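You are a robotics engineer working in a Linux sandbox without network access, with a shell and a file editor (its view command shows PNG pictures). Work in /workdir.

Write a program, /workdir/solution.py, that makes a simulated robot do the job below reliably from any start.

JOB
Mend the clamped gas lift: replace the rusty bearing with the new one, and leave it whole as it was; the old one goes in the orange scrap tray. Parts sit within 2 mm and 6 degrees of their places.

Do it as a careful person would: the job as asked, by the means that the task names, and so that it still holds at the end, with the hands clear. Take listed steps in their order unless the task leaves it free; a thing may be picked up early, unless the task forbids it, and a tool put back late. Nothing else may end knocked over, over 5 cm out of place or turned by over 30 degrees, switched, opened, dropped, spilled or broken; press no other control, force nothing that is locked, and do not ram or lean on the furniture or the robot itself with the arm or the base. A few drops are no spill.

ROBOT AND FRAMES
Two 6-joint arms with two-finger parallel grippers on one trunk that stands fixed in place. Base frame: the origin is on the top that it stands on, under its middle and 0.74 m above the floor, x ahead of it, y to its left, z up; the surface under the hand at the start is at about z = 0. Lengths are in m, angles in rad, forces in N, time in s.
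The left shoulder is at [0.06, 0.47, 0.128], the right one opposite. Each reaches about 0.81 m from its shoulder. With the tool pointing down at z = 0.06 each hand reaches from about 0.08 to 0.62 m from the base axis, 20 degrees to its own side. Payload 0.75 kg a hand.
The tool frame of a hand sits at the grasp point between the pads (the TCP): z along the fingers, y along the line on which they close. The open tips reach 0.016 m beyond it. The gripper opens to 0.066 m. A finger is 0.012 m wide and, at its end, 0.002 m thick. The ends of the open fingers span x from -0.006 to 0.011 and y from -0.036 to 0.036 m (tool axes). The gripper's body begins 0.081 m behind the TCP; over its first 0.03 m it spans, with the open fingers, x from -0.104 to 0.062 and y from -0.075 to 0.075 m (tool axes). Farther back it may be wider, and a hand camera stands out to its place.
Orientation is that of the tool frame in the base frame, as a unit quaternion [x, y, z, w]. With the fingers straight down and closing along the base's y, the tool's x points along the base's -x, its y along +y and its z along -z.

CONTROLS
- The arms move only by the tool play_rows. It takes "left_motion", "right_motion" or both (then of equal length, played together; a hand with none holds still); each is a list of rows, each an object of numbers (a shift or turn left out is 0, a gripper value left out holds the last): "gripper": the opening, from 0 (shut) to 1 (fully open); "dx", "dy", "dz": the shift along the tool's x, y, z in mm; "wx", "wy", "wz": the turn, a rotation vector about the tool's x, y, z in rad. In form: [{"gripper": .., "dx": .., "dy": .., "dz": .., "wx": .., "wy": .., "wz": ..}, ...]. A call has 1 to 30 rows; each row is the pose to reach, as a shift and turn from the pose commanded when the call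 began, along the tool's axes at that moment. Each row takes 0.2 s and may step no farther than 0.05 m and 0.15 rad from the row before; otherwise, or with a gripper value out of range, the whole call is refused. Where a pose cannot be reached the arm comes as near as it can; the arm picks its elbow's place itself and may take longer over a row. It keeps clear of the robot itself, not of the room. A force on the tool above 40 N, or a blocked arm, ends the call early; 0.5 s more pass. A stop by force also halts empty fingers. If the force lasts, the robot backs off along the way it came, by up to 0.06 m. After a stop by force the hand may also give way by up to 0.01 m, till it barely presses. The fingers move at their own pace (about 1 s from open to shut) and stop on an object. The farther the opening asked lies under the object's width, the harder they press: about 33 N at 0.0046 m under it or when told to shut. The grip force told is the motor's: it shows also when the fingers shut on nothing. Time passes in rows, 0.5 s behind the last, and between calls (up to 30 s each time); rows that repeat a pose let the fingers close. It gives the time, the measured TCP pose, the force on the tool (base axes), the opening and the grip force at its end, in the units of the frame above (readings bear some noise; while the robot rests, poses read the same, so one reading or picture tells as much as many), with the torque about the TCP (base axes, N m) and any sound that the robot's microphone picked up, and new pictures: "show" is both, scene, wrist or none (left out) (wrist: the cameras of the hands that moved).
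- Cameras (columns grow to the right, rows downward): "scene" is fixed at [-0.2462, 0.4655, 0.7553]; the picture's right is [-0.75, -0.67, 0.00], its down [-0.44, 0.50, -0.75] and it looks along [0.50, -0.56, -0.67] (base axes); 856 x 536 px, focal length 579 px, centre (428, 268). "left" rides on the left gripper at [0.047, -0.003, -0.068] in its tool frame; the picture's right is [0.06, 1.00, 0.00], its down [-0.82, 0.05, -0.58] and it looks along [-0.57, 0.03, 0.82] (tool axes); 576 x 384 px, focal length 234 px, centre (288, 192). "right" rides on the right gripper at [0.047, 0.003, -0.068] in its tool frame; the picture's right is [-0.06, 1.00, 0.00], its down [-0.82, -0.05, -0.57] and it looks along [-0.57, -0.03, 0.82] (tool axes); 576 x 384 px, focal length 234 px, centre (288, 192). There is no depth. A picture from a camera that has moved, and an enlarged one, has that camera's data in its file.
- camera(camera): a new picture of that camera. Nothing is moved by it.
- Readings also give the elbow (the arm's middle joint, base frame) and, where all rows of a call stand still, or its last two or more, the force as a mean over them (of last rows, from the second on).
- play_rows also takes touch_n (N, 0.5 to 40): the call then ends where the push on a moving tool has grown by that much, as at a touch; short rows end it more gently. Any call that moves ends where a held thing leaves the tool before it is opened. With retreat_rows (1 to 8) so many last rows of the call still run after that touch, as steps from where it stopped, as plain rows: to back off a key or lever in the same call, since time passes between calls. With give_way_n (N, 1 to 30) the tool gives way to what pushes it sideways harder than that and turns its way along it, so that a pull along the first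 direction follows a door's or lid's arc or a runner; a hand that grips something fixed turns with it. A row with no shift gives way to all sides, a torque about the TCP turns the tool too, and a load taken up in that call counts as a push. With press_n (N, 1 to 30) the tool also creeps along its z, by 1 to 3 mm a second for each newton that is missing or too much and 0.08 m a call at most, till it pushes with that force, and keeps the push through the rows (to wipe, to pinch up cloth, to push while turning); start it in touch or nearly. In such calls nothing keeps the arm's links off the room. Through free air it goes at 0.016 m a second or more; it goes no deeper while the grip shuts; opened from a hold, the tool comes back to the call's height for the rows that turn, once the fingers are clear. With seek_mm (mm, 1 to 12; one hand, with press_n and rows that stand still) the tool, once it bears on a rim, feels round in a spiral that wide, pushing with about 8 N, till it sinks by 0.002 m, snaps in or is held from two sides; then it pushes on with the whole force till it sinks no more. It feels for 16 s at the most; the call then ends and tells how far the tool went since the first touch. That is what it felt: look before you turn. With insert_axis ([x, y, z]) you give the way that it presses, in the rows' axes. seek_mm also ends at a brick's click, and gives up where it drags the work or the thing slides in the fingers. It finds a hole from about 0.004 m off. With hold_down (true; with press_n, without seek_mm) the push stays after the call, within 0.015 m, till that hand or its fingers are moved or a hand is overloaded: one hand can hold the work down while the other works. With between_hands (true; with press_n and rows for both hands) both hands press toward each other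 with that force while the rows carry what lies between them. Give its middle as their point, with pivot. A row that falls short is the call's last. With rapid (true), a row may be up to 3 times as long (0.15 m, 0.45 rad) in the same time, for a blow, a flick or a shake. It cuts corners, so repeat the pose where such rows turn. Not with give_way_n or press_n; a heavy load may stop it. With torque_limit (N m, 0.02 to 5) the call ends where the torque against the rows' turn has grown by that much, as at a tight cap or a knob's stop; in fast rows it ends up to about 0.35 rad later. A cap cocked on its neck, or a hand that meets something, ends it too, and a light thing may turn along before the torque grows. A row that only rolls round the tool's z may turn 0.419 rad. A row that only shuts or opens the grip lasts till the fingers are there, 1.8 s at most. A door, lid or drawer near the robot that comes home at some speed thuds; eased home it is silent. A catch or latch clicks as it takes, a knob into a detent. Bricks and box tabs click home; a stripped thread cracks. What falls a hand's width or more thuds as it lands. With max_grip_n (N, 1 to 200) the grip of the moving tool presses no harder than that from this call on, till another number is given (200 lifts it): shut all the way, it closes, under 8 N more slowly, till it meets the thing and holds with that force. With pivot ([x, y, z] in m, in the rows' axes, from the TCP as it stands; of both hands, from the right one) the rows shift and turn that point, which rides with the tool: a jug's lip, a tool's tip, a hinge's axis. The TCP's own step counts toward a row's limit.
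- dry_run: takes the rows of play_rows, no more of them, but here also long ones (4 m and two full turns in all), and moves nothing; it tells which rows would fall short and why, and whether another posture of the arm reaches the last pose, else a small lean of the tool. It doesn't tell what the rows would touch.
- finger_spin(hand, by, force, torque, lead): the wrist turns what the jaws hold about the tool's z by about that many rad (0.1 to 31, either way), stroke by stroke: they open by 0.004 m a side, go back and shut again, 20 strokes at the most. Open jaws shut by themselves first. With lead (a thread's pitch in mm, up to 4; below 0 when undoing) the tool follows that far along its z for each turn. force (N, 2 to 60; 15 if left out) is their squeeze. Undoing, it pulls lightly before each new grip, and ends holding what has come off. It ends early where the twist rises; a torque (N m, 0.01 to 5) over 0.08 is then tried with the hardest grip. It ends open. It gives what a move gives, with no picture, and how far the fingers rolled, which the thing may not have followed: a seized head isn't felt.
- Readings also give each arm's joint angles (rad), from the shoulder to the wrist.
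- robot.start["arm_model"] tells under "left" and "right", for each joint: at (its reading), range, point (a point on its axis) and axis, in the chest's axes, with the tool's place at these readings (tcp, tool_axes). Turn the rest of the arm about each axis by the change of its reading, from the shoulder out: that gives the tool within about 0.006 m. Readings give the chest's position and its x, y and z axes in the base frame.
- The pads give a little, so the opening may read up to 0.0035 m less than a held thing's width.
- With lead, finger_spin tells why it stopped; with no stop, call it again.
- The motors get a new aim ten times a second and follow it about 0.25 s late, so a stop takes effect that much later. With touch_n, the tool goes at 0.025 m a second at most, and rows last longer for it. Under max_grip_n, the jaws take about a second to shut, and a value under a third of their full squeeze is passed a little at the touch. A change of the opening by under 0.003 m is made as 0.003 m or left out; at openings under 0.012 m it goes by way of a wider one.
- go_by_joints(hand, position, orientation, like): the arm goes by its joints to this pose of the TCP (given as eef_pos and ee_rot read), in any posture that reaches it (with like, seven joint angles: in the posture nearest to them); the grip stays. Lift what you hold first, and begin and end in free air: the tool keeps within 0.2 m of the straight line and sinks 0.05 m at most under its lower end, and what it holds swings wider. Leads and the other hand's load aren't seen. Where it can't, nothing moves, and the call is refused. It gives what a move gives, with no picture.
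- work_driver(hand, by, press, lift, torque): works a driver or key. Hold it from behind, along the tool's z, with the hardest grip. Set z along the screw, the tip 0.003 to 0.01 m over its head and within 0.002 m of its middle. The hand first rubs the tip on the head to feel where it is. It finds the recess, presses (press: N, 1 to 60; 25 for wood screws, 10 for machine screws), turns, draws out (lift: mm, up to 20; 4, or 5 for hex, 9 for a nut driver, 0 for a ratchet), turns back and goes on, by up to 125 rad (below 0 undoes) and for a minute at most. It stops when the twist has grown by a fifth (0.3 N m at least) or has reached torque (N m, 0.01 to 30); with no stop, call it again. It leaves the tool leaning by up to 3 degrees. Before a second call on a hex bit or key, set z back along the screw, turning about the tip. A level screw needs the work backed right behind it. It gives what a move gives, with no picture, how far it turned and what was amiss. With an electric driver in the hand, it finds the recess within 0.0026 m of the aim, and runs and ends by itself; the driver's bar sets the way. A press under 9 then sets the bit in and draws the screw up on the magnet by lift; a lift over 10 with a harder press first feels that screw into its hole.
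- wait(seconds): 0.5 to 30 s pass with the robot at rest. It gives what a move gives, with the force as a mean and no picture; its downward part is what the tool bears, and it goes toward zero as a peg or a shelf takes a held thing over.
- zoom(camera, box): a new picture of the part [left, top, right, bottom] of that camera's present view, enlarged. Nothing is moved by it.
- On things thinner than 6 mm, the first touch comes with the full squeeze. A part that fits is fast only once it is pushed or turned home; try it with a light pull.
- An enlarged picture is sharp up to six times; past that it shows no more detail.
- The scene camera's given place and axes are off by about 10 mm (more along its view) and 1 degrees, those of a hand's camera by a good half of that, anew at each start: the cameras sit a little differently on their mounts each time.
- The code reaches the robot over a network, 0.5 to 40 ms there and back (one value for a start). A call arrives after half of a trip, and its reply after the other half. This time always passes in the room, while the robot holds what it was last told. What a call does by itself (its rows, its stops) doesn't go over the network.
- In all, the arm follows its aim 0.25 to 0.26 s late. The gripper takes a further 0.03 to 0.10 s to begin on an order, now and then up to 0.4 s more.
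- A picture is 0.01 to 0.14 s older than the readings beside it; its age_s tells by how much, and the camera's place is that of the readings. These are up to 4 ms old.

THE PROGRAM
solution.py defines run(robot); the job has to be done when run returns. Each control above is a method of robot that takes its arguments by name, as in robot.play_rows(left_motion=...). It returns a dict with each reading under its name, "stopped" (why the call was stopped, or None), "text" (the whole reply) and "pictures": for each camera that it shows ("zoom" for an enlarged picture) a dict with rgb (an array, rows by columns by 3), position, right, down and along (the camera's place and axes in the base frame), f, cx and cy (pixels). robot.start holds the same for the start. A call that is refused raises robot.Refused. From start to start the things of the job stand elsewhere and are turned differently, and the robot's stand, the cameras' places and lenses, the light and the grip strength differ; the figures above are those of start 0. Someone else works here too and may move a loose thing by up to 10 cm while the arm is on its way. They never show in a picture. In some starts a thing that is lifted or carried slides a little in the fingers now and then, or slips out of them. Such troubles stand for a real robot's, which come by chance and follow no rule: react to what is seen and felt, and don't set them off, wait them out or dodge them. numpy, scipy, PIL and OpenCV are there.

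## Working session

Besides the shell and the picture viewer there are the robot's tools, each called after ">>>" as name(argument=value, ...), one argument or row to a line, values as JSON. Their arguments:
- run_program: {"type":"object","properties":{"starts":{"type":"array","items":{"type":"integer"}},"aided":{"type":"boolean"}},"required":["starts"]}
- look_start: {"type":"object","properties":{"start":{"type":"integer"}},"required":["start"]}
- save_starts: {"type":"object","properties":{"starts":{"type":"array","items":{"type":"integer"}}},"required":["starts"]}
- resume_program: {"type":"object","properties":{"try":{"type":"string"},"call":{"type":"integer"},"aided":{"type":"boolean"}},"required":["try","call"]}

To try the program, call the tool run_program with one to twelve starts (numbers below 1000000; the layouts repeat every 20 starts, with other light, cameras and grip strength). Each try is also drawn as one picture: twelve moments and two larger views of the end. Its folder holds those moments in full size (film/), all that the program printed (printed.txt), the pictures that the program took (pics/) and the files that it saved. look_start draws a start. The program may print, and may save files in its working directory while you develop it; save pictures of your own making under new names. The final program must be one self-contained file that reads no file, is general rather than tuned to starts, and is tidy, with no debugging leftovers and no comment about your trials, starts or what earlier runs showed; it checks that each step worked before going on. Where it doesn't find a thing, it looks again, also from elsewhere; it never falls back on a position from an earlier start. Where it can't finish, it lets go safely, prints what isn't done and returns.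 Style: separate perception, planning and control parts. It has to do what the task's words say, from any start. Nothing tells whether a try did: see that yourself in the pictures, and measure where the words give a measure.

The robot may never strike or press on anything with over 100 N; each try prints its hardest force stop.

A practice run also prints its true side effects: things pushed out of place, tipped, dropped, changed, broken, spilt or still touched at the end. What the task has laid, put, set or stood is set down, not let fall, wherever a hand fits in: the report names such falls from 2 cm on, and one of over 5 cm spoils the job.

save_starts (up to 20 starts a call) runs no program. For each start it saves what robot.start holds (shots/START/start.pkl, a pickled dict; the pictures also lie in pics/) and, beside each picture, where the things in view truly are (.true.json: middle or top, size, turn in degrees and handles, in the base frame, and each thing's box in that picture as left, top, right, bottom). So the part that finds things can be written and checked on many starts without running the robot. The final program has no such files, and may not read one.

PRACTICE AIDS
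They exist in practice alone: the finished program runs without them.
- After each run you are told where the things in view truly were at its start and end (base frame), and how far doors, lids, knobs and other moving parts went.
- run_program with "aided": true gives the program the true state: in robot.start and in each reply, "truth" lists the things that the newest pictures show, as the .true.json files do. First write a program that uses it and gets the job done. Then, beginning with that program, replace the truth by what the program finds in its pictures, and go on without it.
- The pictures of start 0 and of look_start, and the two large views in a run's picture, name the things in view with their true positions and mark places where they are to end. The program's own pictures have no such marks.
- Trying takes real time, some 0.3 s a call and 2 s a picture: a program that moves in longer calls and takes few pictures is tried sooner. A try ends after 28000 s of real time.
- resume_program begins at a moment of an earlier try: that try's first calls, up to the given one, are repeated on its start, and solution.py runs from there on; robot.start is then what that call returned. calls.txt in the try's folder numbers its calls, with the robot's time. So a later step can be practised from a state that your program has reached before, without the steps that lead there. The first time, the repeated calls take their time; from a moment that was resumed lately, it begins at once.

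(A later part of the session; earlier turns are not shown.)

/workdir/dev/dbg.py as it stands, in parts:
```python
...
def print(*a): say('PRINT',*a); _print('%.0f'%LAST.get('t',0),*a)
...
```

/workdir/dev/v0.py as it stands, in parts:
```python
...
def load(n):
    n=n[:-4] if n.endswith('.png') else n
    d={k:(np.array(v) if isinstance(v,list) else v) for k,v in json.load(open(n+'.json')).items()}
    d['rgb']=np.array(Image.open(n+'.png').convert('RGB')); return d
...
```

>>> run_program(
  starts=[1024,1025,1026,1027,1028,1029,1030,1031,1032,1033,1034,1035],
)

```text
start 1024: the program ran to its end; ended at 843 s after 547 calls; force stops 0; side effects: none; picture: runs/064_start1024/film.png
truly, at the start (base frame, m): new bearing middle [0.255, -0.21, 0.022], turned -90.0 degrees; outer tube middle [0.3, -0.05, 0.133], turned -90.0 degrees; brass washer middle [0.3, -0.05, 0.196], turned -90.0 degrees; retaining cap middle [0.3, -0.05, 0.207], turned -90.0 degrees; orange scrap tray top [0.184, 0.046, 0.004], turned -64.0 degrees
truly, at the end (base frame, m): outer tube middle [0.3, -0.049, 0.133], turned -90.0 degrees; brass washer middle [0.3, -0.05, 0.196], turned -77.0 degrees; retaining cap middle [0.3, -0.05, 0.207], turned -99.0 degrees; rusty bearing middle [0.182, 0.039, 0.008], turned -95.0 degrees; orange scrap tray top [0.185, 0.044, 0.004], turned -64.0 degrees
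Trying to take off the thrust washer: it has slipped out of the fingers
The lift is mended, and the rusty bearing lies in the tray.

start 1025: the program ran to its end; ended at 803 s after 528 calls; force stops 0; side effects: none; picture: runs/064_start1025/film.png
truly, at the start (base frame, m): new bearing middle [0.29, -0.226, 0.01], turned -79.0 degrees; outer tube middle [0.3, -0.05, 0.133], turned -90.0 degrees; brass washer middle [0.3, -0.05, 0.196], turned -90.0 degrees; retaining cap middle [0.3, -0.05, 0.207], turned -90.0 degrees; orange scrap tray top [0.198, 0.138, 0.004], turned -59.0 degrees; leaflet middle [0.522, -0.037, 0.133], turned -73.0 degrees
truly, at the end (base frame, m): outer tube middle [0.3, -0.049, 0.133], turned -95.0 degrees; brass washer middle [0.3, -0.05, 0.196], turned -74.0 degrees; retaining cap middle [0.3, -0.05, 0.207], turned -97.0 degrees; rusty bearing middle [0.199, 0.132, 0.008], turned -87.0 degrees; orange scrap tray top [0.199, 0.136, 0.004], turned -59.0 degrees
Trying to take off the cushion ring: the washer clings to it
The lift is mended, and the rusty bearing lies in the tray.

start 1026: the program ran to its end; ended at 829 s after 527 calls; force stops 0; side effects: none; picture: runs/064_start1026/film.png
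truly, at the start (base frame, m): new bearing middle [0.283, -0.155, 0.01], turned -91.0 degrees; outer tube middle [0.3, 0.0, 0.133], turned -90.0 degrees; brass washer middle [0.3, 0.0, 0.196], turned -90.0 degrees; retaining cap middle [0.3, 0.0, 0.207], turned -90.0 degrees; orange scrap tray top [0.285, 0.257, 0.004], turned -117.0 degrees; orange scrap tray middle [0.285, 0.257, 0.014], turned -117.0 degrees; leaflet middle [0.55, 0.12, 0.133], turned -102.0 degrees
truly, at the end (base frame, m): outer tube middle [0.3, 0.001, 0.133], turned -93.0 degrees; brass washer middle [0.3, 0.0, 0.196], turned -73.0 degrees; retaining cap middle [0.3, 0.0, 0.207], turned -96.0 degrees; rusty bearing middle [0.281, 0.25, 0.008], turned -63.0 degrees; orange scrap tray top [0.283, 0.254, 0.004], turned -116.0 degrees; orange scrap tray middle [0.283, 0.254, 0.014], turned -116.0 degrees; leaflet middle [0.55, 0.12, 0.133], turned -102.0 degrees
Trying to put on the cushion ring: it isn't where it should be
The lift is mended, and the rusty bearing lies in the tray.

start 1027: the program ran to its end; ended at 777 s after 509 calls; force stops 0; side effects: none; picture: runs/064_start1027/film.png
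truly, at the start (base frame, m): new bearing middle [0.229, -0.306, 0.01], turned -103.0 degrees; outer tube middle [0.25, -0.1, 0.133], turned -90.0 degrees; brass washer middle [0.25, -0.1, 0.196], turned -90.0 degrees; retaining cap middle [0.25, -0.1, 0.207], turned -90.0 degrees; orange scrap tray top [0.203, 0.033, 0.004], turned -97.0 degrees
truly, at the end (base frame, m): outer tube middle [0.25, -0.099, 0.133], turned -96.0 degrees; brass washer middle [0.25, -0.1, 0.196], turned -98.0 degrees; retaining cap middle [0.25, -0.1, 0.207], turned -97.0 degrees; rusty bearing middle [0.204, 0.03, 0.008], turned -92.0 degrees; orange scrap tray top [0.205, 0.03, 0.004], turned -97.0 degrees
The lift is mended, and the rusty bearing lies in the tray.

start 1028: the program ran to its end; ended at 790 s after 526 calls; force stops 0; side effects: none; picture: runs/064_start1028/film.png
truly, at the start (base frame, m): new bearing middle [0.228, -0.312, 0.01], turned -87.0 degrees; outer tube middle [0.25, -0.1, 0.133], turned -90.0 degrees; brass washer middle [0.25, -0.1, 0.196], turned -90.0 degrees; retaining cap middle [0.25, -0.1, 0.207], turned -90.0 degrees; orange scrap tray top [0.279, 0.156, 0.004], turned -102.0 degrees; leaflet middle [0.5, -0.134, 0.133], turned -81.0 degrees
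truly, at the end (base frame, m): outer tube middle [0.25, -0.1, 0.133], turned -97.0 degrees; brass washer middle [0.25, -0.1, 0.196], turned -79.0 degrees; retaining cap middle [0.25, -0.1, 0.207], turned -96.0 degrees; rusty bearing middle [0.28, 0.151, 0.008], turned -79.0 degrees; orange scrap tray top [0.279, 0.152, 0.004], turned -102.0 degrees; leaflet middle [0.5, -0.134, 0.133], turned -81.0 degrees; orange scrap tray middle [0.279, 0.152, 0.014], turned -102.0 degrees
The lift is mended, and the rusty bearing lies in the tray.

start 1029: the program ran to its end; ended at 760 s after 501 calls; force stops 0; side effects: none; picture: runs/064_start1029/film.png
truly, at the start (base frame, m): new bearing middle [0.207, -0.285, 0.01], turned -85.0 degrees; outer tube middle [0.25, -0.1, 0.133], turned -90.0 degrees; brass washer middle [0.25, -0.1, 0.196], turned -90.0 degrees; retaining cap middle [0.25, -0.1, 0.207], turned -90.0 degrees; orange scrap tray top [0.202, 0.073, 0.004], turned -118.0 degrees; leaflet middle [0.427, -0.147, 0.133], turned -88.0 degrees
truly, at the end (base frame, m): outer tube middle [0.25, -0.101, 0.133], turned -97.0 degrees; brass washer middle [0.25, -0.1, 0.196], turned -92.0 degrees; retaining cap middle [0.25, -0.1, 0.207], turned -99.0 degrees; rusty bearing middle [0.205, 0.069, 0.008], turned -88.0 degrees; orange scrap tray top [0.203, 0.071, 0.004], turned -118.0 degrees; leaflet middle [0.427, -0.147, 0.133], turned -88.0 degrees
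The lift is mended, and the rusty bearing lies in the tray.

start 1030: the program ran to its end; ended at 798 s after 520 calls; force stops 0; side effects: none; picture: runs/064_start1030/film.png
truly, at the start (base frame, m): new bearing middle [0.273, -0.175, 0.01], turned -72.0 degrees; outer tube middle [0.3, 0.0, 0.133], turned -90.0 degrees; brass washer middle [0.3, 0.0, 0.196], turned -90.0 degrees; retaining cap middle [0.3, 0.0, 0.207], turned -90.0 degrees; orange scrap tray top [0.271, 0.154, 0.004], turned -123.0 degrees; orange scrap tray middle [0.271, 0.154, 0.014], turned -123.0 degrees
truly, at the end (base frame, m): outer tube middle [0.3, 0.0, 0.133], turned -95.0 degrees; brass washer middle [0.3, 0.0, 0.196], turned -74.0 degrees; retaining cap middle [0.3, 0.0, 0.207], turned -97.0 degrees; rusty bearing middle [0.272, 0.151, 0.008], turned -79.0 degrees; orange scrap tray top [0.27, 0.153, 0.004], turned -123.0 degrees; orange scrap tray middle [0.27, 0.153, 0.014], turned -123.0 degrees
Trying to take off the cushion ring: it has slipped out of the fingers
The lift is mended, and the rusty bearing lies in the tray.

start 1031: the program ran to its end; ended at 797 s after 532 calls; force stops 0; side effects: none; picture: runs/064_start1031/film.png
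truly, at the start (base frame, m): new bearing middle [0.284, -0.3, 0.01], turned -84.0 degrees; outer tube middle [0.3, -0.1, 0.133], turned -90.0 degrees; brass washer middle [0.3, -0.1, 0.196], turned -90.0 degrees; retaining cap middle [0.3, -0.1, 0.207], turned -90.0 degrees; orange scrap tray top [0.158, 0.138, 0.004], turned -105.0 degrees
truly, at the end (base frame, m): outer tube middle [0.301, -0.099, 0.133], turned -92.0 degrees; brass washer middle [0.3, -0.1, 0.196], turned -82.0 degrees; retaining cap middle [0.3, -0.1, 0.207], turned -93.0 degrees; rusty bearing middle [0.158, 0.133, 0.008], turned -95.0 degrees; orange scrap tray top [0.16, 0.134, 0.004], turned -104.0 degrees
Trying to take off the cushion ring: it has slipped out of the fingers
The lift is mended, and the rusty bearing lies in the tray.

start 1032: the program ran to its end; ended at 823 s after 533 calls; force stops 0; side effects: none; picture: runs/064_start1032/film.png
truly, at the start (base frame, m): new bearing middle [0.256, -0.184, 0.01], turned -95.0 degrees; outer tube middle [0.3, 0.0, 0.133], turned -90.0 degrees; brass washer middle [0.3, 0.0, 0.196], turned -90.0 degrees; retaining cap middle [0.3, 0.0, 0.207], turned -90.0 degrees; orange scrap tray top [0.215, 0.164, 0.004], turned -57.0 degrees; orange scrap tray middle [0.215, 0.164, 0.014], turned -57.0 degrees; leaflet middle [0.482, -0.006, 0.133], turned -81.0 degrees
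truly, at the end (base frame, m): outer tube middle [0.3, 0.0, 0.133], turned -92.0 degrees; brass washer middle [0.3, 0.0, 0.196], turned -77.0 degrees; retaining cap middle [0.3, 0.0, 0.207], turned -99.0 degrees; rusty bearing middle [0.218, 0.16, 0.008], turned -83.0 degrees; orange scrap tray top [0.217, 0.161, 0.004], turned -57.0 degrees; orange scrap tray middle [0.217, 0.161, 0.014], turned -57.0 degrees
The lift is mended, and the rusty bearing lies in the tray.

start 1033: the program ran to its end; ended at 862 s after 559 calls; force stops 0; side effects: none; picture: runs/064_start1033/film.png
truly, at the start (base frame, m): new bearing middle [0.283, -0.2, 0.01], turned -83.0 degrees; outer tube middle [0.3, 0.0, 0.133], turned -90.0 degrees; brass washer middle [0.3, 0.0, 0.196], turned -90.0 degrees; retaining cap middle [0.3, 0.0, 0.207], turned -90.0 degrees; orange scrap tray top [0.29, 0.212, 0.004], turned -113.0 degrees; orange scrap tray middle [0.29, 0.212, 0.014], turned -113.0 degrees; leaflet middle [0.529, 0.119, 0.133], turned -87.0 degrees
truly, at the end (base frame, m): outer tube middle [0.3, 0.0, 0.133], turned -93.0 degrees; brass washer middle [0.3, 0.0, 0.196], turned -78.0 degrees; retaining cap middle [0.3, 0.0, 0.207], turned -98.0 degrees; rusty bearing middle [0.288, 0.202, 0.008], turned -77.0 degrees; orange scrap tray top [0.29, 0.208, 0.004], turned -113.0 degrees; orange scrap tray middle [0.29, 0.208, 0.014], turned -113.0 degrees; leaflet middle [0.529, 0.119, 0.133], turned -87.0 degrees
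The lift is mended, and the rusty bearing lies in the tray.

start 1034: the program ran to its end; ended at 873 s after 560 calls; force stops 0; side effects: none; picture: runs/064_start1034/film.png
truly, at the start (base frame, m): new bearing middle [0.189, -0.174, 0.01], turned -79.0 degrees; outer tube middle [0.2, 0.0, 0.133], turned -90.0 degrees; brass washer middle [0.2, 0.0, 0.196], turned -90.0 degrees; retaining cap middle [0.2, 0.0, 0.207], turned -90.0 degrees; orange scrap tray top [0.226, 0.132, 0.004], turned -103.0 degrees
truly, at the end (base frame, m): outer tube middle [0.2, 0.001, 0.133], turned -89.0 degrees; brass washer middle [0.2, 0.0, 0.196], turned -106.0 degrees; retaining cap middle [0.2, 0.0, 0.207], turned -85.0 degrees; rusty bearing middle [0.225, 0.129, 0.008], turned -84.0 degrees; orange scrap tray top [0.227, 0.13, 0.004], turned -103.0 degrees
Trying to put on the thrust washer: it isn't where it should be
The lift is mended, and the rusty bearing lies in the tray.

start 1035: the program ran to its end; ended at 738 s after 501 calls; force stops 0; side effects: none; picture: runs/064_start1035/film.png
truly, at the start (base frame, m): new bearing middle [0.255, -0.26, 0.022], turned -90.0 degrees; outer tube middle [0.3, -0.1, 0.133], turned -90.0 degrees; brass washer middle [0.3, -0.1, 0.196], turned -90.0 degrees; retaining cap middle [0.3, -0.1, 0.207], turned -90.0 degrees; orange scrap tray top [0.213, 0.058, 0.004], turned -79.0 degrees; leaflet middle [0.523, -0.142, 0.133], turned -108.0 degrees
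truly, at the end (base frame, m): outer tube middle [0.3, -0.099, 0.133], turned -73.0 degrees; brass washer middle [0.3, -0.1, 0.196], turned -85.0 degrees; retaining cap middle [0.3, -0.1, 0.207], turned -88.0 degrees; rusty bearing middle [0.218, 0.054, 0.008], turned -86.0 degrees; orange scrap tray top [0.214, 0.056, 0.004], turned -79.0 degrees; leaflet middle [0.523, -0.142, 0.133], turned -108.0 degrees
The lift is mended, and the rusty bearing lies in the tray.
```

```bash
cd /workdir && cp solution.py old/final_064.py && cp -r src old/src_v11
```

```text
(no output)
```

View /workdir/runs/064_start1024/film.png

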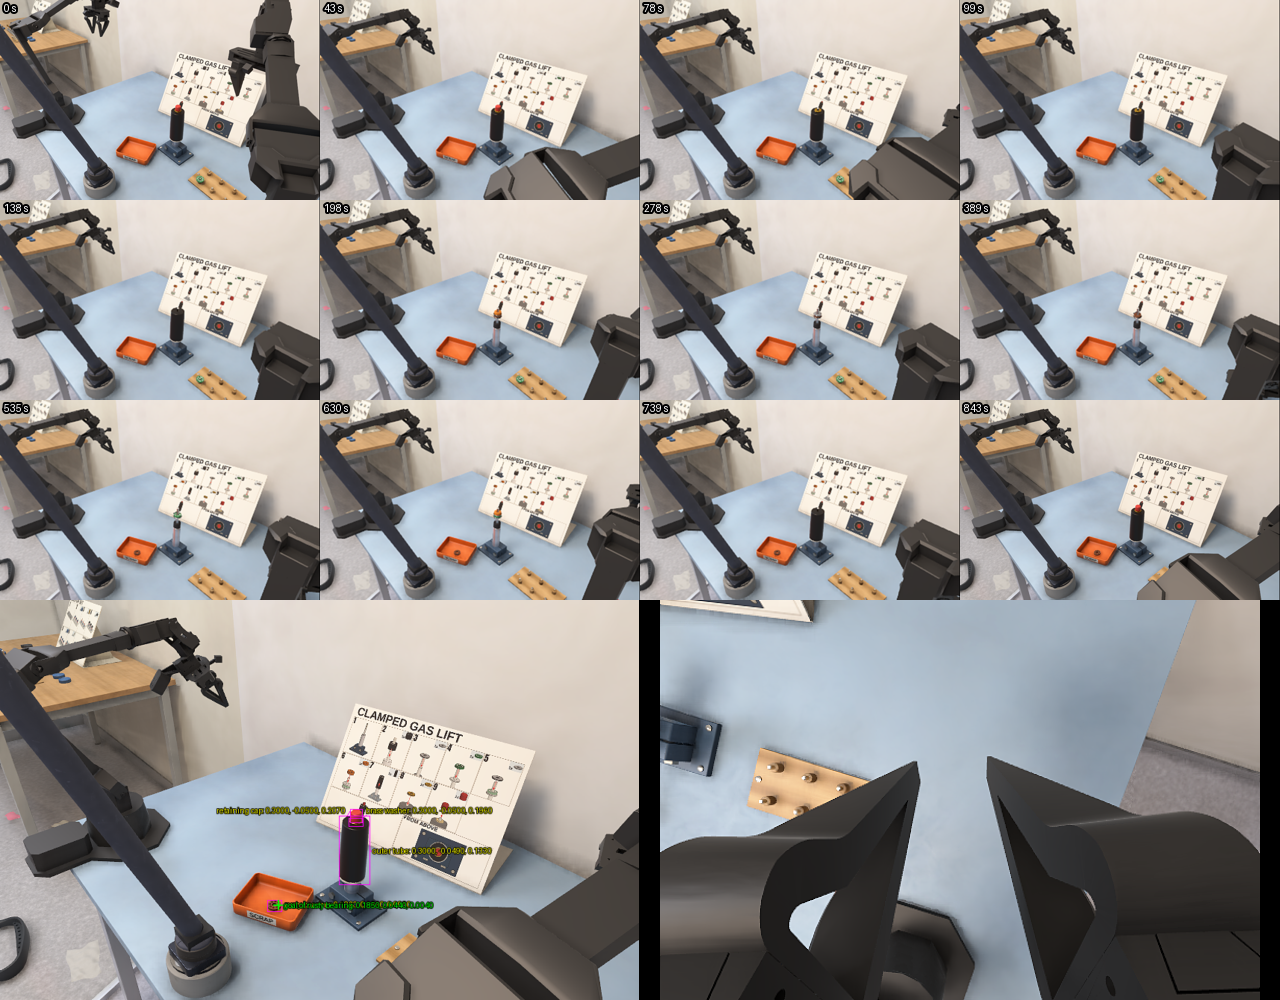

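>>> run_program(
  starts=[1036,1037,1038,1039,1040,1041,1042,1043],
)

```text
start 1036: the program ran to its end; ended at 765 s after 502 calls; force stops 0; side effects: none; picture: runs/065_start1036/film.png
truly, at the start (base frame, m): new bearing middle [0.27, -0.227, 0.01], turned -72.0 degrees; outer tube middle [0.3, -0.05, 0.133], turned -90.0 degrees; brass washer middle [0.3, -0.05, 0.196], turned -90.0 degrees; retaining cap middle [0.3, -0.05, 0.207], turned -90.0 degrees; orange scrap tray top [0.224, 0.063, 0.004], turned -115.0 degrees
truly, at the end (base frame, m): outer tube middle [0.301, -0.05, 0.133], turned -96.0 degrees; brass washer middle [0.3, -0.05, 0.196], turned -89.0 degrees; retaining cap middle [0.3, -0.05, 0.207], turned -98.0 degrees; rusty bearing middle [0.223, 0.058, 0.008], turned -92.0 degrees; orange scrap tray top [0.224, 0.063, 0.004], turned -115.0 degrees
The lift is mended, and the rusty bearing lies in the tray.

start 1037: the program ran to its end; ended at 806 s after 517 calls; force stops 0; side effects: none; picture: runs/065_start1037/film.png
truly, at the start (base frame, m): new bearing middle [0.283, -0.203, 0.01], turned -98.0 degrees; outer tube middle [0.3, 0.0, 0.133], turned -90.0 degrees; brass washer middle [0.3, 0.0, 0.196], turned -90.0 degrees; retaining cap middle [0.3, 0.0, 0.207], turned -90.0 degrees; orange scrap tray top [0.164, 0.195, 0.004], turned -86.0 degrees; leaflet middle [0.451, 0.111, 0.133], turned -92.0 degrees; orange scrap tray middle [0.164, 0.195, 0.014], turned -86.0 degrees
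truly, at the end (base frame, m): outer tube middle [0.301, 0.0, 0.133], turned -96.0 degrees; brass washer middle [0.3, 0.0, 0.196], turned -74.0 degrees; retaining cap middle [0.3, 0.0, 0.207], turned -96.0 degrees; rusty bearing middle [0.166, 0.192, 0.008], turned -97.0 degrees; orange scrap tray top [0.165, 0.194, 0.004], turned -86.0 degrees; leaflet middle [0.451, 0.111, 0.133], turned -92.0 degrees; orange scrap tray middle [0.165, 0.194, 0.014], turned -86.0 degrees
The lift is mended, and the rusty bearing lies in the tray.

start 1038: the program ran to its end; ended at 798 s after 514 calls; force stops 0; side effects: none; picture: runs/065_start1038/film.png
truly, at the start (base frame, m): new bearing middle [0.255, -0.181, 0.01], turned -82.0 degrees; outer tube middle [0.3, 0.0, 0.133], turned -90.0 degrees; brass washer middle [0.3, 0.0, 0.196], turned -90.0 degrees; retaining cap middle [0.3, 0.0, 0.207], turned -90.0 degrees; orange scrap tray top [0.176, 0.133, 0.004], turned -81.0 degrees; leaflet middle [0.517, 0.013, 0.133], turned -107.0 degrees
truly, at the end (base frame, m): outer tube middle [0.301, 0.0, 0.133], turned -96.0 degrees; brass washer middle [0.3, 0.0, 0.196], turned -76.0 degrees; retaining cap middle [0.3, 0.0, 0.207], turned -97.0 degrees; rusty bearing middle [0.176, 0.128, 0.008], turned -91.0 degrees; orange scrap tray top [0.176, 0.131, 0.004], turned -81.0 degrees
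The lift is mended, and the rusty bearing lies in the tray.

start 1039: the program ran to its end; ended at 870 s after 577 calls; force stops 0; side effects: none; picture: runs/065_start1039/film.png
truly, at the start (base frame, m): new bearing middle [0.285, -0.207, 0.01], turned -99.0 degrees; outer tube middle [0.3, 0.0, 0.133], turned -90.0 degrees; brass washer middle [0.3, 0.0, 0.196], turned -90.0 degrees; retaining cap middle [0.3, 0.0, 0.207], turned -90.0 degrees; orange scrap tray top [0.302, 0.194, 0.004], turned -64.0 degrees; orange scrap tray middle [0.302, 0.194, 0.014], turned -64.0 degrees; leaflet middle [0.576, 0.034, 0.133], turned -96.0 degrees
truly, at the end (base frame, m): outer tube middle [0.3, 0.0, 0.133], turned -99.0 degrees; brass washer middle [0.3, 0.0, 0.196], turned -102.0 degrees; retaining cap middle [0.3, 0.0, 0.207], turned -99.0 degrees; rusty bearing middle [0.305, 0.191, 0.008], turned -86.0 degrees; orange scrap tray top [0.304, 0.192, 0.004], turned -64.0 degrees; orange scrap tray middle [0.304, 0.192, 0.014], turned -64.0 degrees
Trying to take off the cushion ring: it has slipped out of the fingers
Trying to put on the cushion ring: it isn't where it should be
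The lift is mended, and the rusty bearing lies in the tray.

start 1040: the program ran to its end; ended at 826 s after 551 calls; force stops 0; side effects: none; picture: runs/065_start1040/film.png
truly, at the start (base frame, m): new bearing middle [0.23, -0.131, 0.01], turned -106.0 degrees; outer tube middle [0.25, 0.05, 0.133], turned -90.0 degrees; brass washer middle [0.25, 0.05, 0.196], turned -90.0 degrees; retaining cap middle [0.25, 0.05, 0.207], turned -90.0 degrees; orange scrap tray top [0.119, 0.151, 0.004], turned -100.0 degrees; leaflet middle [0.475, -0.024, 0.133], turned -74.0 degrees; orange scrap tray middle [0.119, 0.151, 0.014], turned -100.0 degrees
truly, at the end (base frame, m): outer tube middle [0.25, 0.051, 0.133], turned -91.0 degrees; brass washer middle [0.25, 0.05, 0.196], turned -92.0 degrees; retaining cap middle [0.25, 0.05, 0.207], turned -83.0 degrees; rusty bearing middle [0.113, 0.144, 0.008], turned -104.0 degrees; orange scrap tray top [0.119, 0.148, 0.004], turned -100.0 degrees
The lift is mended, and the rusty bearing lies in the tray.

start 1041: the program ran to its end; ended at 817 s after 524 calls; force stops 0; side effects: none; picture: runs/065_start1041/film.png
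truly, at the start (base frame, m): new bearing middle [0.284, -0.262, 0.01], turned -87.0 degrees; outer tube middle [0.3, -0.1, 0.133], turned -90.0 degrees; brass washer middle [0.3, -0.1, 0.196], turned -90.0 degrees; retaining cap middle [0.3, -0.1, 0.207], turned -90.0 degrees; orange scrap tray top [0.225, 0.099, 0.004], turned -59.0 degrees; leaflet middle [0.552, -0.043, 0.133], turned -72.0 degrees
truly, at the end (base frame, m): outer tube middle [0.3, -0.1, 0.133], turned -101.0 degrees; brass washer middle [0.3, -0.1, 0.196], turned -80.0 degrees; retaining cap middle [0.3, -0.1, 0.207], turned -101.0 degrees; rusty bearing middle [0.227, 0.094, 0.008], turned -84.0 degrees; orange scrap tray top [0.227, 0.098, 0.004], turned -59.0 degrees
The lift is mended, and the rusty bearing lies in the tray.

start 1042: the program ran to its end; ended at 815 s after 548 calls; force stops 0; side effects: none; picture: runs/065_start1042/film.png
truly, at the start (base frame, m): new bearing middle [0.205, -0.21, 0.022], turned -90.0 degrees; outer tube middle [0.25, -0.05, 0.133], turned -90.0 degrees; brass washer middle [0.25, -0.05, 0.196], turned -90.0 degrees; retaining cap middle [0.25, -0.05, 0.207], turned -90.0 degrees; orange scrap tray top [0.203, 0.181, 0.004], turned -62.0 degrees; leaflet middle [0.477, -0.002, 0.133], turned -98.0 degrees
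truly, at the end (base frame, m): outer tube middle [0.25, -0.05, 0.133], turned -96.0 degrees; brass washer middle [0.25, -0.05, 0.196], turned -96.0 degrees; retaining cap middle [0.25, -0.05, 0.207], turned -96.0 degrees; rusty bearing middle [0.202, 0.17, 0.008], turned -90.0 degrees; orange scrap tray top [0.205, 0.175, 0.004], turned -62.0 degrees; orange scrap tray middle [0.205, 0.175, 0.014], turned -62.0 degrees
Trying to put on the thrust washer: it has slipped out of the fingers
The lift is mended, and the rusty bearing lies in the tray.

start 1043: the program ran to its end; ended at 452 s after 792 calls; force stops 0; side effects: none; picture: runs/065_start1043/film.png
truly, at the start (base frame, m): new bearing middle [0.287, -0.206, 0.015], turned -99.0 degrees; outer tube middle [0.3, 0.0, 0.133], turned -90.0 degrees; brass washer middle [0.3, 0.0, 0.196], turned -90.0 degrees; retaining cap middle [0.3, 0.0, 0.207], turned -90.0 degrees; orange scrap tray top [0.316, 0.17, 0.004], turned -65.0 degrees; orange scrap tray middle [0.316, 0.17, 0.014], turned -65.0 degrees
truly, at the end (base frame, m): rubber bumper middle [0.3, 0.0, 0.135], turned -90.0 degrees; thrust washer middle [0.3, 0.0, 0.171], turned -91.0 degrees; new bearing middle [0.287, -0.206, 0.015], turned -99.0 degrees; thrust washer middle [0.3, 0.0, 0.181], turned -91.0 degrees; cushion ring middle [0.111, -0.627, 0.012], turned -133.0 degrees; outer tube middle [0.548, -0.406, 0.061], turned -148.0 degrees; brass washer middle [0.388, -0.414, 0.002], turned -145.0 degrees; retaining cap middle [0.42, -0.454, 0.008], turned -154.0 degrees; rusty bearing middle [0.3, 0.0, 0.176], turned -91.0 degrees; orange scrap tray top [0.316, 0.17, 0.004], turned -65.0 degrees; orange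 scrap tray middle [0.316, 0.17, 0.014], turned -65.0 degrees
Trying to take off the cushion ring: it has slipped out of the fingers
Trying to take off the cushion ring: no hand reaches it
Trying to take off the cushion ring: no hand reaches it
Trying to take off the cushion ring: the fingers missed it
Trying to take off the cushion ring: no hand reaches it
Trying to take off the cushion ring: no hand reaches it
Trying to take off the cushion ring: no hand reaches it
Trying to take off the cushion ring: no hand reaches it
Stopped: 8 attempts have failed. Not done: take off the cushion ring, take off the thrust washer, put the rusty bearing into the tray, put on the new bearing, put on the thrust washer, put on the cushion ring, put on the outer tube, put on the brass washer, put on the retaining cap, withdraw the hands.
```

View /workdir/runs/065_start1043/film.png

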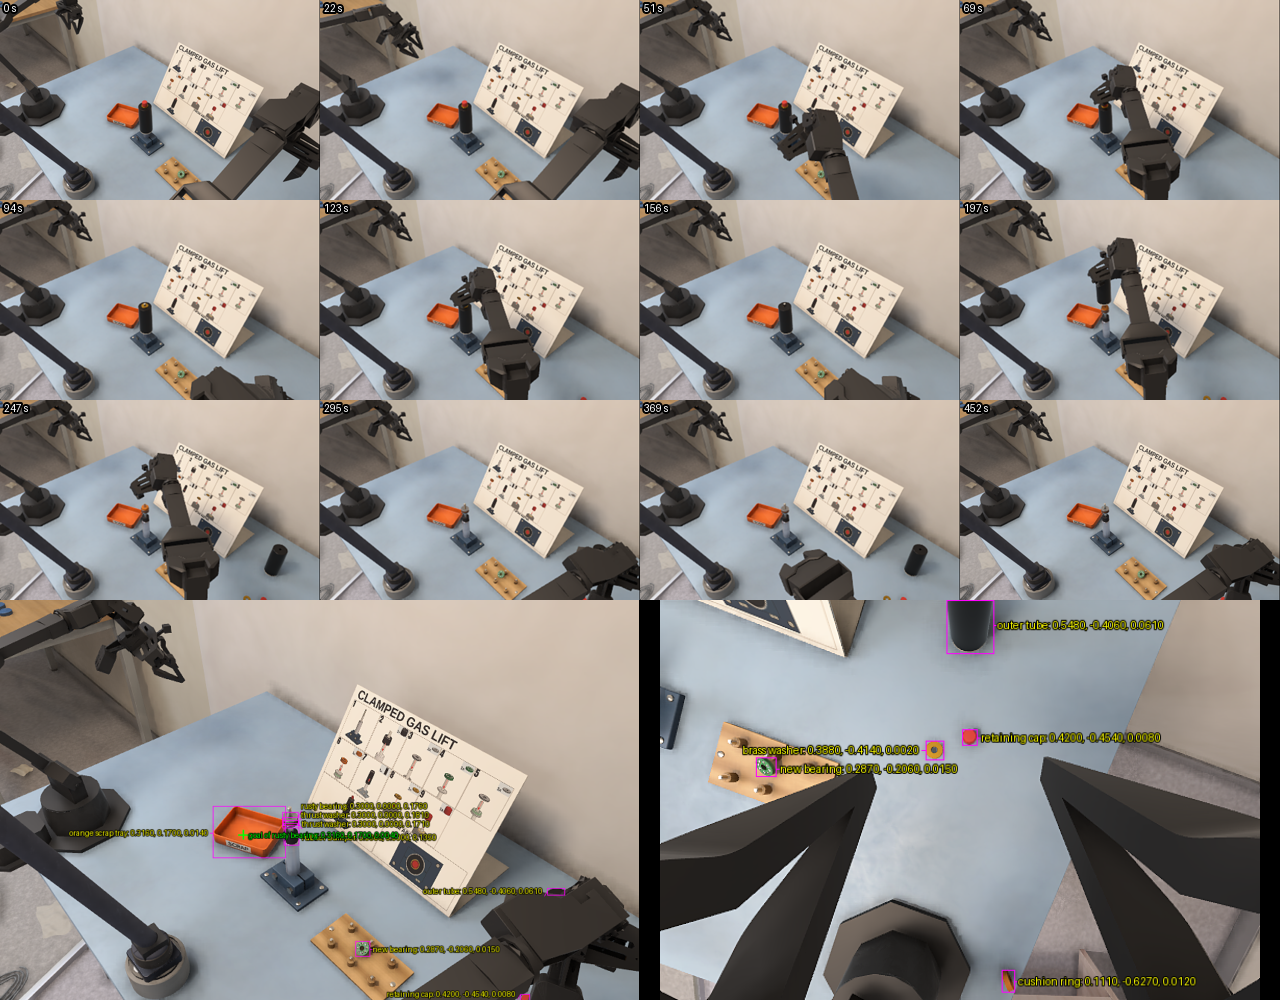

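```bash
cd /workdir && sed -n '1,/^class Bench/p' src/30_plan.py
```

```text
# ---------------------------------------------------------------------------------------------------------
# Planning
# ---------------------------------------------------------------------------------------------------------

PITCH = np.radians(30)        # of the fingers from the upright
FLAT_PITCH = np.radians(40)   # reaches farther, and keeps the camera off what stands ahead
BACK_PITCH = np.radians(-35)  # with which a toppled part is set down; the tube needs more
TUBE_PITCH = np.radians(-50)
LEAST_SWING = np.radians(20)  # between hand and arm, seen from above: the wrist's roll ends short of none
CRUISE = 0.25                 # the height at which hands and loads pass over the lift
TUCK = 0.3                    # the distance from the shoulder at which a hand swings round it
NEAREST_BERTH = 0.28          # from the shoulder
REACH = 0.65                  # from the shoulder
FULL_OPENING = 66 * MM
LIMB_RADIUS = 0.04


def cruise(load):
    """The height at which a hand carries a load: the tube clears the rod even if it slides down a little."""
    return CRUISE + 0.06 * (load is TUBE)


def ahead(axes):
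    """The level direction in which the fingers lean."""
    return unit(np.cross(UP, axes[:, 1]))


def pitch_of(axes):
    return np.arctan2(axes[:, 2] @ ahead(axes), -axes[2, 2])


def tool_axes(azimuth, pitch=PITCH):
    """Fingers pointing down and leaning toward azimuth, the camera on top."""
    z = np.sin(pitch) * heading(azimuth) - np.cos(pitch) * UP
    x = np.cos(pitch) * heading(azimuth) + np.sin(pitch) * UP
    return np.column_stack([x, np.cross(z, x), z])


class Chain:
    """The kinematics of one arm, from the model that the robot tells."""

    def __init__(self, side, model, chest):
        self.side = side
        self.used = [i for i, axis in enumerate(model["axis"]) if np.linalg.norm(axis) > 0.5]
        self.at = np.array(model["at"])[self.used]
        self.limits = np.array(model["range"])[self.used]
        self.points = np.array(model["point"])[self.used] + chest
        self.directions = unit(np.array(model["axis"])[self.used])
        self.tcp = np.array(model["tcp"]) + chest
        self.axes = Rotation.from_matrix(np.array(model["tool_axes"]).T).as_matrix()
        self.shoulder = self.points[0]
        self.inward = -np.sign(self.shoulder[1])
        self.lean = Lean(self)

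    def forward(self, angles):
        """The TCP, the tool's axes, the Jacobian and the joints' places."""
        rotation, shift, points, directions = np.eye(3), np.zeros(3), [], []
        for point, direction, angle in zip(self.points, self.directions, angles - self.at):
            points.append(rotation @ point + shift)
            directions.append(rotation @ direction)
            step = turn(direction * angle)
            shift = shift + rotation @ (point - step @ point)
            rotation = rotation @ step
        tcp = rotation @ self.tcp + shift
        points, directions = np.array(points), np.array(directions)
        return tcp, rotation @ self.axes, np.vstack([np.cross(directions, tcp - points).T, directions.T]), points

    def inverse(self, tcp, axes, seed):
        """The joint angles near seed for a pose, and by how much they miss it."""
        angles, weights = np.array(seed, float), np.array([1, 1, 1, 0.2, 0.2, 0.2])
        for _ in range(60):
            now, now_axes, jacobian, _ = self.forward(angles)
            miss = weights * np.concatenate([tcp - now, turn_of(axes @ now_axes.T)])
            if np.linalg.norm(miss) < 2e-6:
                break
            jacobian = jacobian * weights[:, None]
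            step = np.linalg.solve(jacobian.T @ jacobian + 1e-5 * np.eye(6), jacobian.T @ miss)
            angles = np.clip(angles + step * min(1, 0.3 / np.abs(step).max()), *self.limits.T)
        return angles, float(np.linalg.norm(miss))

    def azimuth(self, point):
        return float(np.arctan2(point[1] - self.shoulder[1], point[0] - self.shoulder[0]))

    def swing(self, point, axes):
        """The angle from the arm to the hand, seen from above."""
        return wrap(self.azimuth(self.shoulder + ahead(axes)) - self.azimuth(point))

    def stance(self, point, pitch=PITCH):
        """The usual axes of the tool at a point."""
        return tool_axes(self.azimuth(point) + self.inward * LEAST_SWING, pitch)

    def rod_stance(self, tip):
        return self.stance(tip, FLAT_PITCH if self.side == "left" else PITCH)

    def polar(self, point, axes):
        return np.array([apart(point, self.shoulder), self.azimuth(point), point[2], self.swing(point, axes),
                         pitch_of(axes)])

    def pose(self, distance, azimuth, z, swing, pitch=PITCH):
        return at_height(self.shoulder + distance * heading(azimuth), z), tool_axes(azimuth + swing, pitch)

    def tucked(self, azimuth, z=CRUISE):
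        """A pose with the arm drawn in, turned by azimuth from straight ahead toward the other arm."""
        return self.pose(TUCK, self.inward * azimuth, z, self.inward * LEAST_SWING)

    def posture(self, tcp, axes):
        """The joint angles for a pose, with the elbow up and the wrist bent down."""
        swing = self.inward * self.swing(tcp, axes)
        seed = [self.inward * self.azimuth(tcp), 0.2, 1.2, 0.2 * np.sign(swing), 1.1, wrap(np.pi - swing)]
        return self.inverse(tcp, axes, seed)[0]

    def reaches(self, point, axes):
        """Whether a pose lies well within the joints' ranges and away from the stretched elbow and wrist."""
        tcp = point - axes @ FINGER_CORNER
        angles = self.posture(tcp, axes)
        angles, miss = self.inverse(tcp, self.lean.skew(angles).T @ axes, angles)
        return miss < 1e-4 and np.abs(self.limits.T - angles).min() > 0.06 and angles[2] > 0.65 and angles[4] > 0.2

    def slack(self, angles):
        """How far each joint sags behind its command, and how far friction holds it back."""
        joints = self.forward(angles)[3]
        shoulder = 0.0015 + 0.084 * apart(joints[4], joints[0]) ** 2
        return (np.array([0, -shoulder, -0.008, 0.0023 * np.sign(angles[3]), -0.0015, 0]),
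                np.array([0.0022, 0.0035 + 0.52 * shoulder, 0.0088, 0.0035, 0.0045, 0.002]))

    def route(self, start, goal):
        """Poses from one polar pose to another: up first, and round the shoulder with the arm drawn in.

        To swing to the arm's other side, the hand rolls round the long way. Corners beyond reach are cut."""
        if start[3] * goal[3] < 0:
            before, after = (np.array([TUCK, start[1], goal[2], np.sign(end[3]) * LEAST_SWING, PITCH])
                             for end in (start, goal))
            roll = np.linspace(self.posture(*self.pose(*before)), self.posture(*self.pose(*after)), 45)
            return self.route(start, before) + [self.forward(angles)[:2] for angles in roll] + self.route(after, goal)
        corners = [start, np.array([*start[:2], goal[2], start[3], max(start[4], PITCH)])]
        if abs(goal[1] - start[1]) > 0.5:
            corners += [np.array([TUCK, end[1], goal[2], end[3], PITCH]) for end in (start, goal)]
        corners.append(goal)
        poses = []
        for a, b in zip(corners, corners[1:]):
            change = b - a
            length = np.linalg.norm(change[:3] * [1, max(a[0], b[0]), 1])
            count = int(max(length / 0.03, abs(change[1] + change[3]) / 0.12, abs(change[4]) / 0.06)) + 1
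            poses += [self.pose(*(a + change * k / count)) for k in range(1, count + 1)]
        return [pose for pose in poses[:-1] if self.reaches(*pose)] + poses[-1:]


class Lean:
    """How far a tool truly leans from its reading in any posture, as follows from the postures that were measured.

    The lean is taken to come from an offset in each joint and in the tool's mount, and a little from elsewhere."""

    def __init__(self, chain):
        self.chain, self.measured, self.weights = chain, [], []

    def sources(self, angles):
        _, axes, jacobian, _ = self.chain.forward(angles)
        return angles, np.hstack([jacobian[3:5], 0.5 * axes[:2]])

    @staticmethod
    def likeness(a, b):
        return a[1] @ b[1].T + 0.1 * np.exp(-2 * np.sum((a[0] - b[0]) ** 2)) * np.eye(2)

    def learn(self, angles, skew):
        self.measured = [(sources, lean) for sources, lean in self.measured
                         if np.linalg.norm(sources[0] - angles) > 0.3]
        self.measured.append((self.sources(angles), turn_of(skew)[:2]))
        sources, leans = zip(*self.measured)
        gram = np.block([[self.likeness(a, b) for b in sources] for a in sources])
        self.weights = np.linalg.solve(gram + 0.002 * np.eye(len(gram)), np.concatenate(leans)).reshape(-1, 2)

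    def skew(self, angles):
        """The rotation from the tool's axes as read to its true ones."""
        here, lean = self.sources(angles), np.zeros(3)
        for (sources, _), weight in zip(self.measured, self.weights):
            lean[:2] += self.likeness(here, sources) @ weight
        return turn(lean)


def hand_points(opening):
    """Points on the fingers, and on the gripper's body and the camera, in the tool frame."""
    fingers = [FINGER_CORNER + [x, side * (opening / 2 + y), -back]
               for back in np.array([0, 6, 12, 20, 32, 50]) * MM for side in (-1, 1)
               for x in np.linspace(-0.165 * back, FINGER_TIP_WIDTH + 0.3 * back, 3)
               for y in (0, 2 * MM + 0.3 * back)]
    rail = [(x * (0.033 - 0.2 * abs(y)), y, -0.075) for x in (-1, 0, 1) for y in np.linspace(-0.075, 0.075, 9)]
    housing = [(x, y, -0.095) for x in np.linspace(-0.104, -0.04, 5) for y in np.linspace(-0.03, 0.03, 5)]
    camera = [(x, y, -0.06) for x in (0.04, 0.065) for y in (-0.012, 0.012)]
    return np.array(fingers), np.array(rail + housing + camera)


def clearance(points, obstacles):
    """The least gap between some points and some obstacles, which are upright cylinders: x, y, radius and top."""
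    beside = apart(points[:, None], obstacles[:, :3]) - obstacles[:, 2]
    return np.maximum(beside, points[:, 2:] - obstacles[:, 3]).min(initial=1)


def room(chain, point, axes, opening, obstacles):
    """The room round the fingers, and round the rest of the hand and the forearm: none at 0, enough from 1."""
    fingers, body = (point + (points - FINGER_CORNER) @ axes.T for points in hand_points(opening))
    wrist = point - np.linspace(0.13, 0.22, 5)[:, None] * axes[:, 2]
    forearm = wrist[-1] + np.linspace(0, 0.14, 7)[:, None] * (0.35 * UP - heading(chain.azimuth(wrist[-1])))
    limb = clearance(np.vstack([wrist, forearm]), obstacles) - LIMB_RADIUS
    return clearance(fingers, obstacles) / (5 * MM), min(clearance(body, obstacles), limb) / (20 * MM)


def rank_stances(chain, point, opening, obstacles, shunned, normal, most_askew):
    """The axes with which a hand can work at a point, each after its cost, the best first.

    The best ones are unlike the shunned ones, and close along the level line of a face with the given normal;
    most_askew limits the sine of the angle from that line."""
    stances = []
    for swing, side, pitch in product(np.arange(LEAST_SWING, 2.1, np.radians(5)), (1, -1), (PITCH, FLAT_PITCH)):
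        axes = tool_axes(chain.azimuth(point) + side * chain.inward * swing, pitch)
        fingers, body = room(chain, point, axes, opening, obstacles)
        askew = abs(normal @ axes[:, 1])
        if askew <= most_askew and body > -0.25 and all(chain.reaches(at_height(point, z), axes)
                                                        for z in (point[2], CRUISE)):
            crowding = max(1 - fingers, 0) + 2 * max(1 - body, 0) + 6 * max(0.3 - body, 0)
            awkwardness = 0.15 * swing + 0.1 * (side < 0) + 0.8 * (pitch != PITCH)
            tried = sum(axes[:, 1] @ other[:, 1] > np.cos(0.25) for other in shunned)
            stances.append((crowding + awkwardness + 0.5 * tried + 2 * askew, axes))
    return sorted(stances, key=lambda stance: stance[0])


class Bench:
```

```bash
cd /workdir && awk '{k=$4; if(k==p){n++} else {if(p!="")printf "%s:%s x%d (t=%s) | ", s,p,n,t; p=k;n=1;s=$1;t=$2}} END{print s,p,n}' runs/065_start1043/calls.txt | cut -c1-9000 | tr '|' '\n' | awk -F: '$1>130' | tr '\n' '|'; ls runs/065_start1043/pics | grep png | sort -n | tail -60 | tr '\n' ' '
```

```text
 139:zoom x1 (t=196.9) | 140:dry_run x1 (t=197.1) | 141:play_rows x25 (t=203.2) | 166:zoom x1 (t=240.6) | 167:play_rows x5 (t=247.3) | 172:zoom x1 (t=251.6) | 173:play_rows x8 (t=253.2) | 181:zoom x2 (t=264.3) | 183:play_rows x1 (t=266.3) | 184:zoom x1 (t=266.3) | 185:dry_run x1 (t=266.5) | 186:play_rows x1 (t=271.9) | 187:go_by_joints x1 (t=272.7) | 188:play_rows x4 (t=274.0) | 192:zoom x1 (t=281.6) | 193:play_rows x1 (t=287.1) | 194:zoom x17 (t=287.1) | 211:play_rows x1 (t=315.0) | 212:zoom x3 (t=315.0) | 215:dry_run x76 (t=317.9) | 291:play_rows x3 (t=321.3) | 294:zoom x3 (t=323.8) | 297:play_rows x1 (t=330.5) | 298:zoom x3 (t=330.5) | 301:play_rows x1 (t=334.1) | 302:zoom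 x3 (t=334.1) | 305:dry_run x78 (t=336.9) | 383:play_rows x3 (t=340.3) | 386:zoom x3 (t=342.8) | 389:play_rows x1 (t=349.8) | 390:zoom x3 (t=349.8) | 393:play_rows x1 (t=353.3) | 394:zoom x3 (t=353.3) | 397:play_rows x1 (t=360.2) | 398:zoom x3 (t=360.2) | 401:dry_run x15 (t=362.9) | 416:play_rows x2 (t=369.1) | 418:zoom x1 (t=371.5) | 419:play_rows x1 (t=376.2) | 420:zoom x1 (t=376.2) | 421:play_rows x14 (t=380.9) | 435:zoom x3 (t=404.9) | 438:play_rows x1 (t=408.3) | 439:zoom x3 (t=408.3) | 442:dry_run x80 (t=411.1) | 522:play_rows x3 (t=414.3) | 525:zoom x3 (t=416.7) | 528:play_rows x1 (t=420.2) | 529:zoom x3 (t=420.2) | 532:dry_run x80 (t=422.9) | 612:play_rows x3 (t=426.1) | 615:zoom x3 (t=428.6) | 618:play_rows x1 (t=432.0) | 619:zoom x3 (t=432.0) | 622:dry_run x80 (t=434.6) | 702:play_rows x3 (t=438.0) | 705:zoom x3 (t=440.4) | 708:play_rows x1 (t=444.0) | 709:zoom x3 (t=444.0) | 712:dry_run x80 (t=446.8) |235_zoom.png 236_zoom.png 237_zoom.png 238_zoom.png 239_zoom.png 240_zoom.png 241_zoom.png 242_zoom.png 243_zoom.png 244_zoom.png 247_zoom.png 248_zoom.png 249_zoom.png 329_zoom.png 330_zoom.png 331_zoom.png 333_zoom.png 334_zoom.png 335_zoom.png 338_zoom.png 339_zoom.png 340_zoom.png 422_zoom.png 423_zoom.png 424_zoom.png 427_zoom.png 428_zoom.png 429_zoom.png 431_zoom.png 432_zoom.png 433_zoom.png 435_zoom.png 436_zoom.png 437_zoom.png 456_zoom.png 458_zoom.png 474_zoom.png 475_zoom.png 476_zoom.png 478_zoom.png 479_zoom.png 480_zoom.png 565_zoom.png 566_zoom.png 567_zoom.png 569_zoom.png 570_zoom.png 571_zoom.png 655_zoom.png 656_zoom.png 657_zoom.png 660_zoom.png 661_zoom.png 662_zoom.png 746_zoom.png 747_zoom.png 748_zoom.png 750_zoom.png 751_zoom.png 752_zoom.png 
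```

```bash
cd /workdir && python3 - <<'E'
from PIL import Image, ImageDraw
import glob,os,json
ps=sorted(glob.glob('runs/065_start1043/pics/*_zoom.png'),key=lambda p:int(os.path.basename(p).split('_')[0]))
ids=[int(os.path.basename(p).split('_')[0]) for p in ps]
print([i for i in ids if i>180])
sel=[i for i in ids if 195<i<228][:5]+[247,248,249,333,334,335,435,436,437,456,458,474,475,476,480]
W=400;H=267
im=Image.new('RGB',(W*5,H*4))
for k,i in enumerate(sel[:20]):
    t=Image.open(f'runs/065_start1043/pics/{i:03d}_zoom.png').convert('RGB').resize((W,H))
    ImageDraw.Draw(t).text((4,4),str(i)+' '+str(json.load(open(f'runs/065_start1043/pics/{i:03d}_zoom.json'))['position']),fill=(255,0,0))
    im.paste(t,(k%5*W,k//5*H))
im.save('/tmp/m1043.png')
E
```

```text
[196, 203, 213, 214, 216, 225, 227, 228, 229, 230, 231, 232, 233, 235, 236, 237, 238, 239, 240, 241, 242, 243, 244, 247, 248, 249, 329, 330, 331, 333, 334, 335, 338, 339, 340, 422, 423, 424, 427, 428, 429, 431, 432, 433, 435, 436, 437, 456, 458, 474, 475, 476, 478, 479, 480, 565, 566, 567, 569, 570, 571, 655, 656, 657, 660, 661, 662, 746, 747, 748, 750, 751, 752]
```

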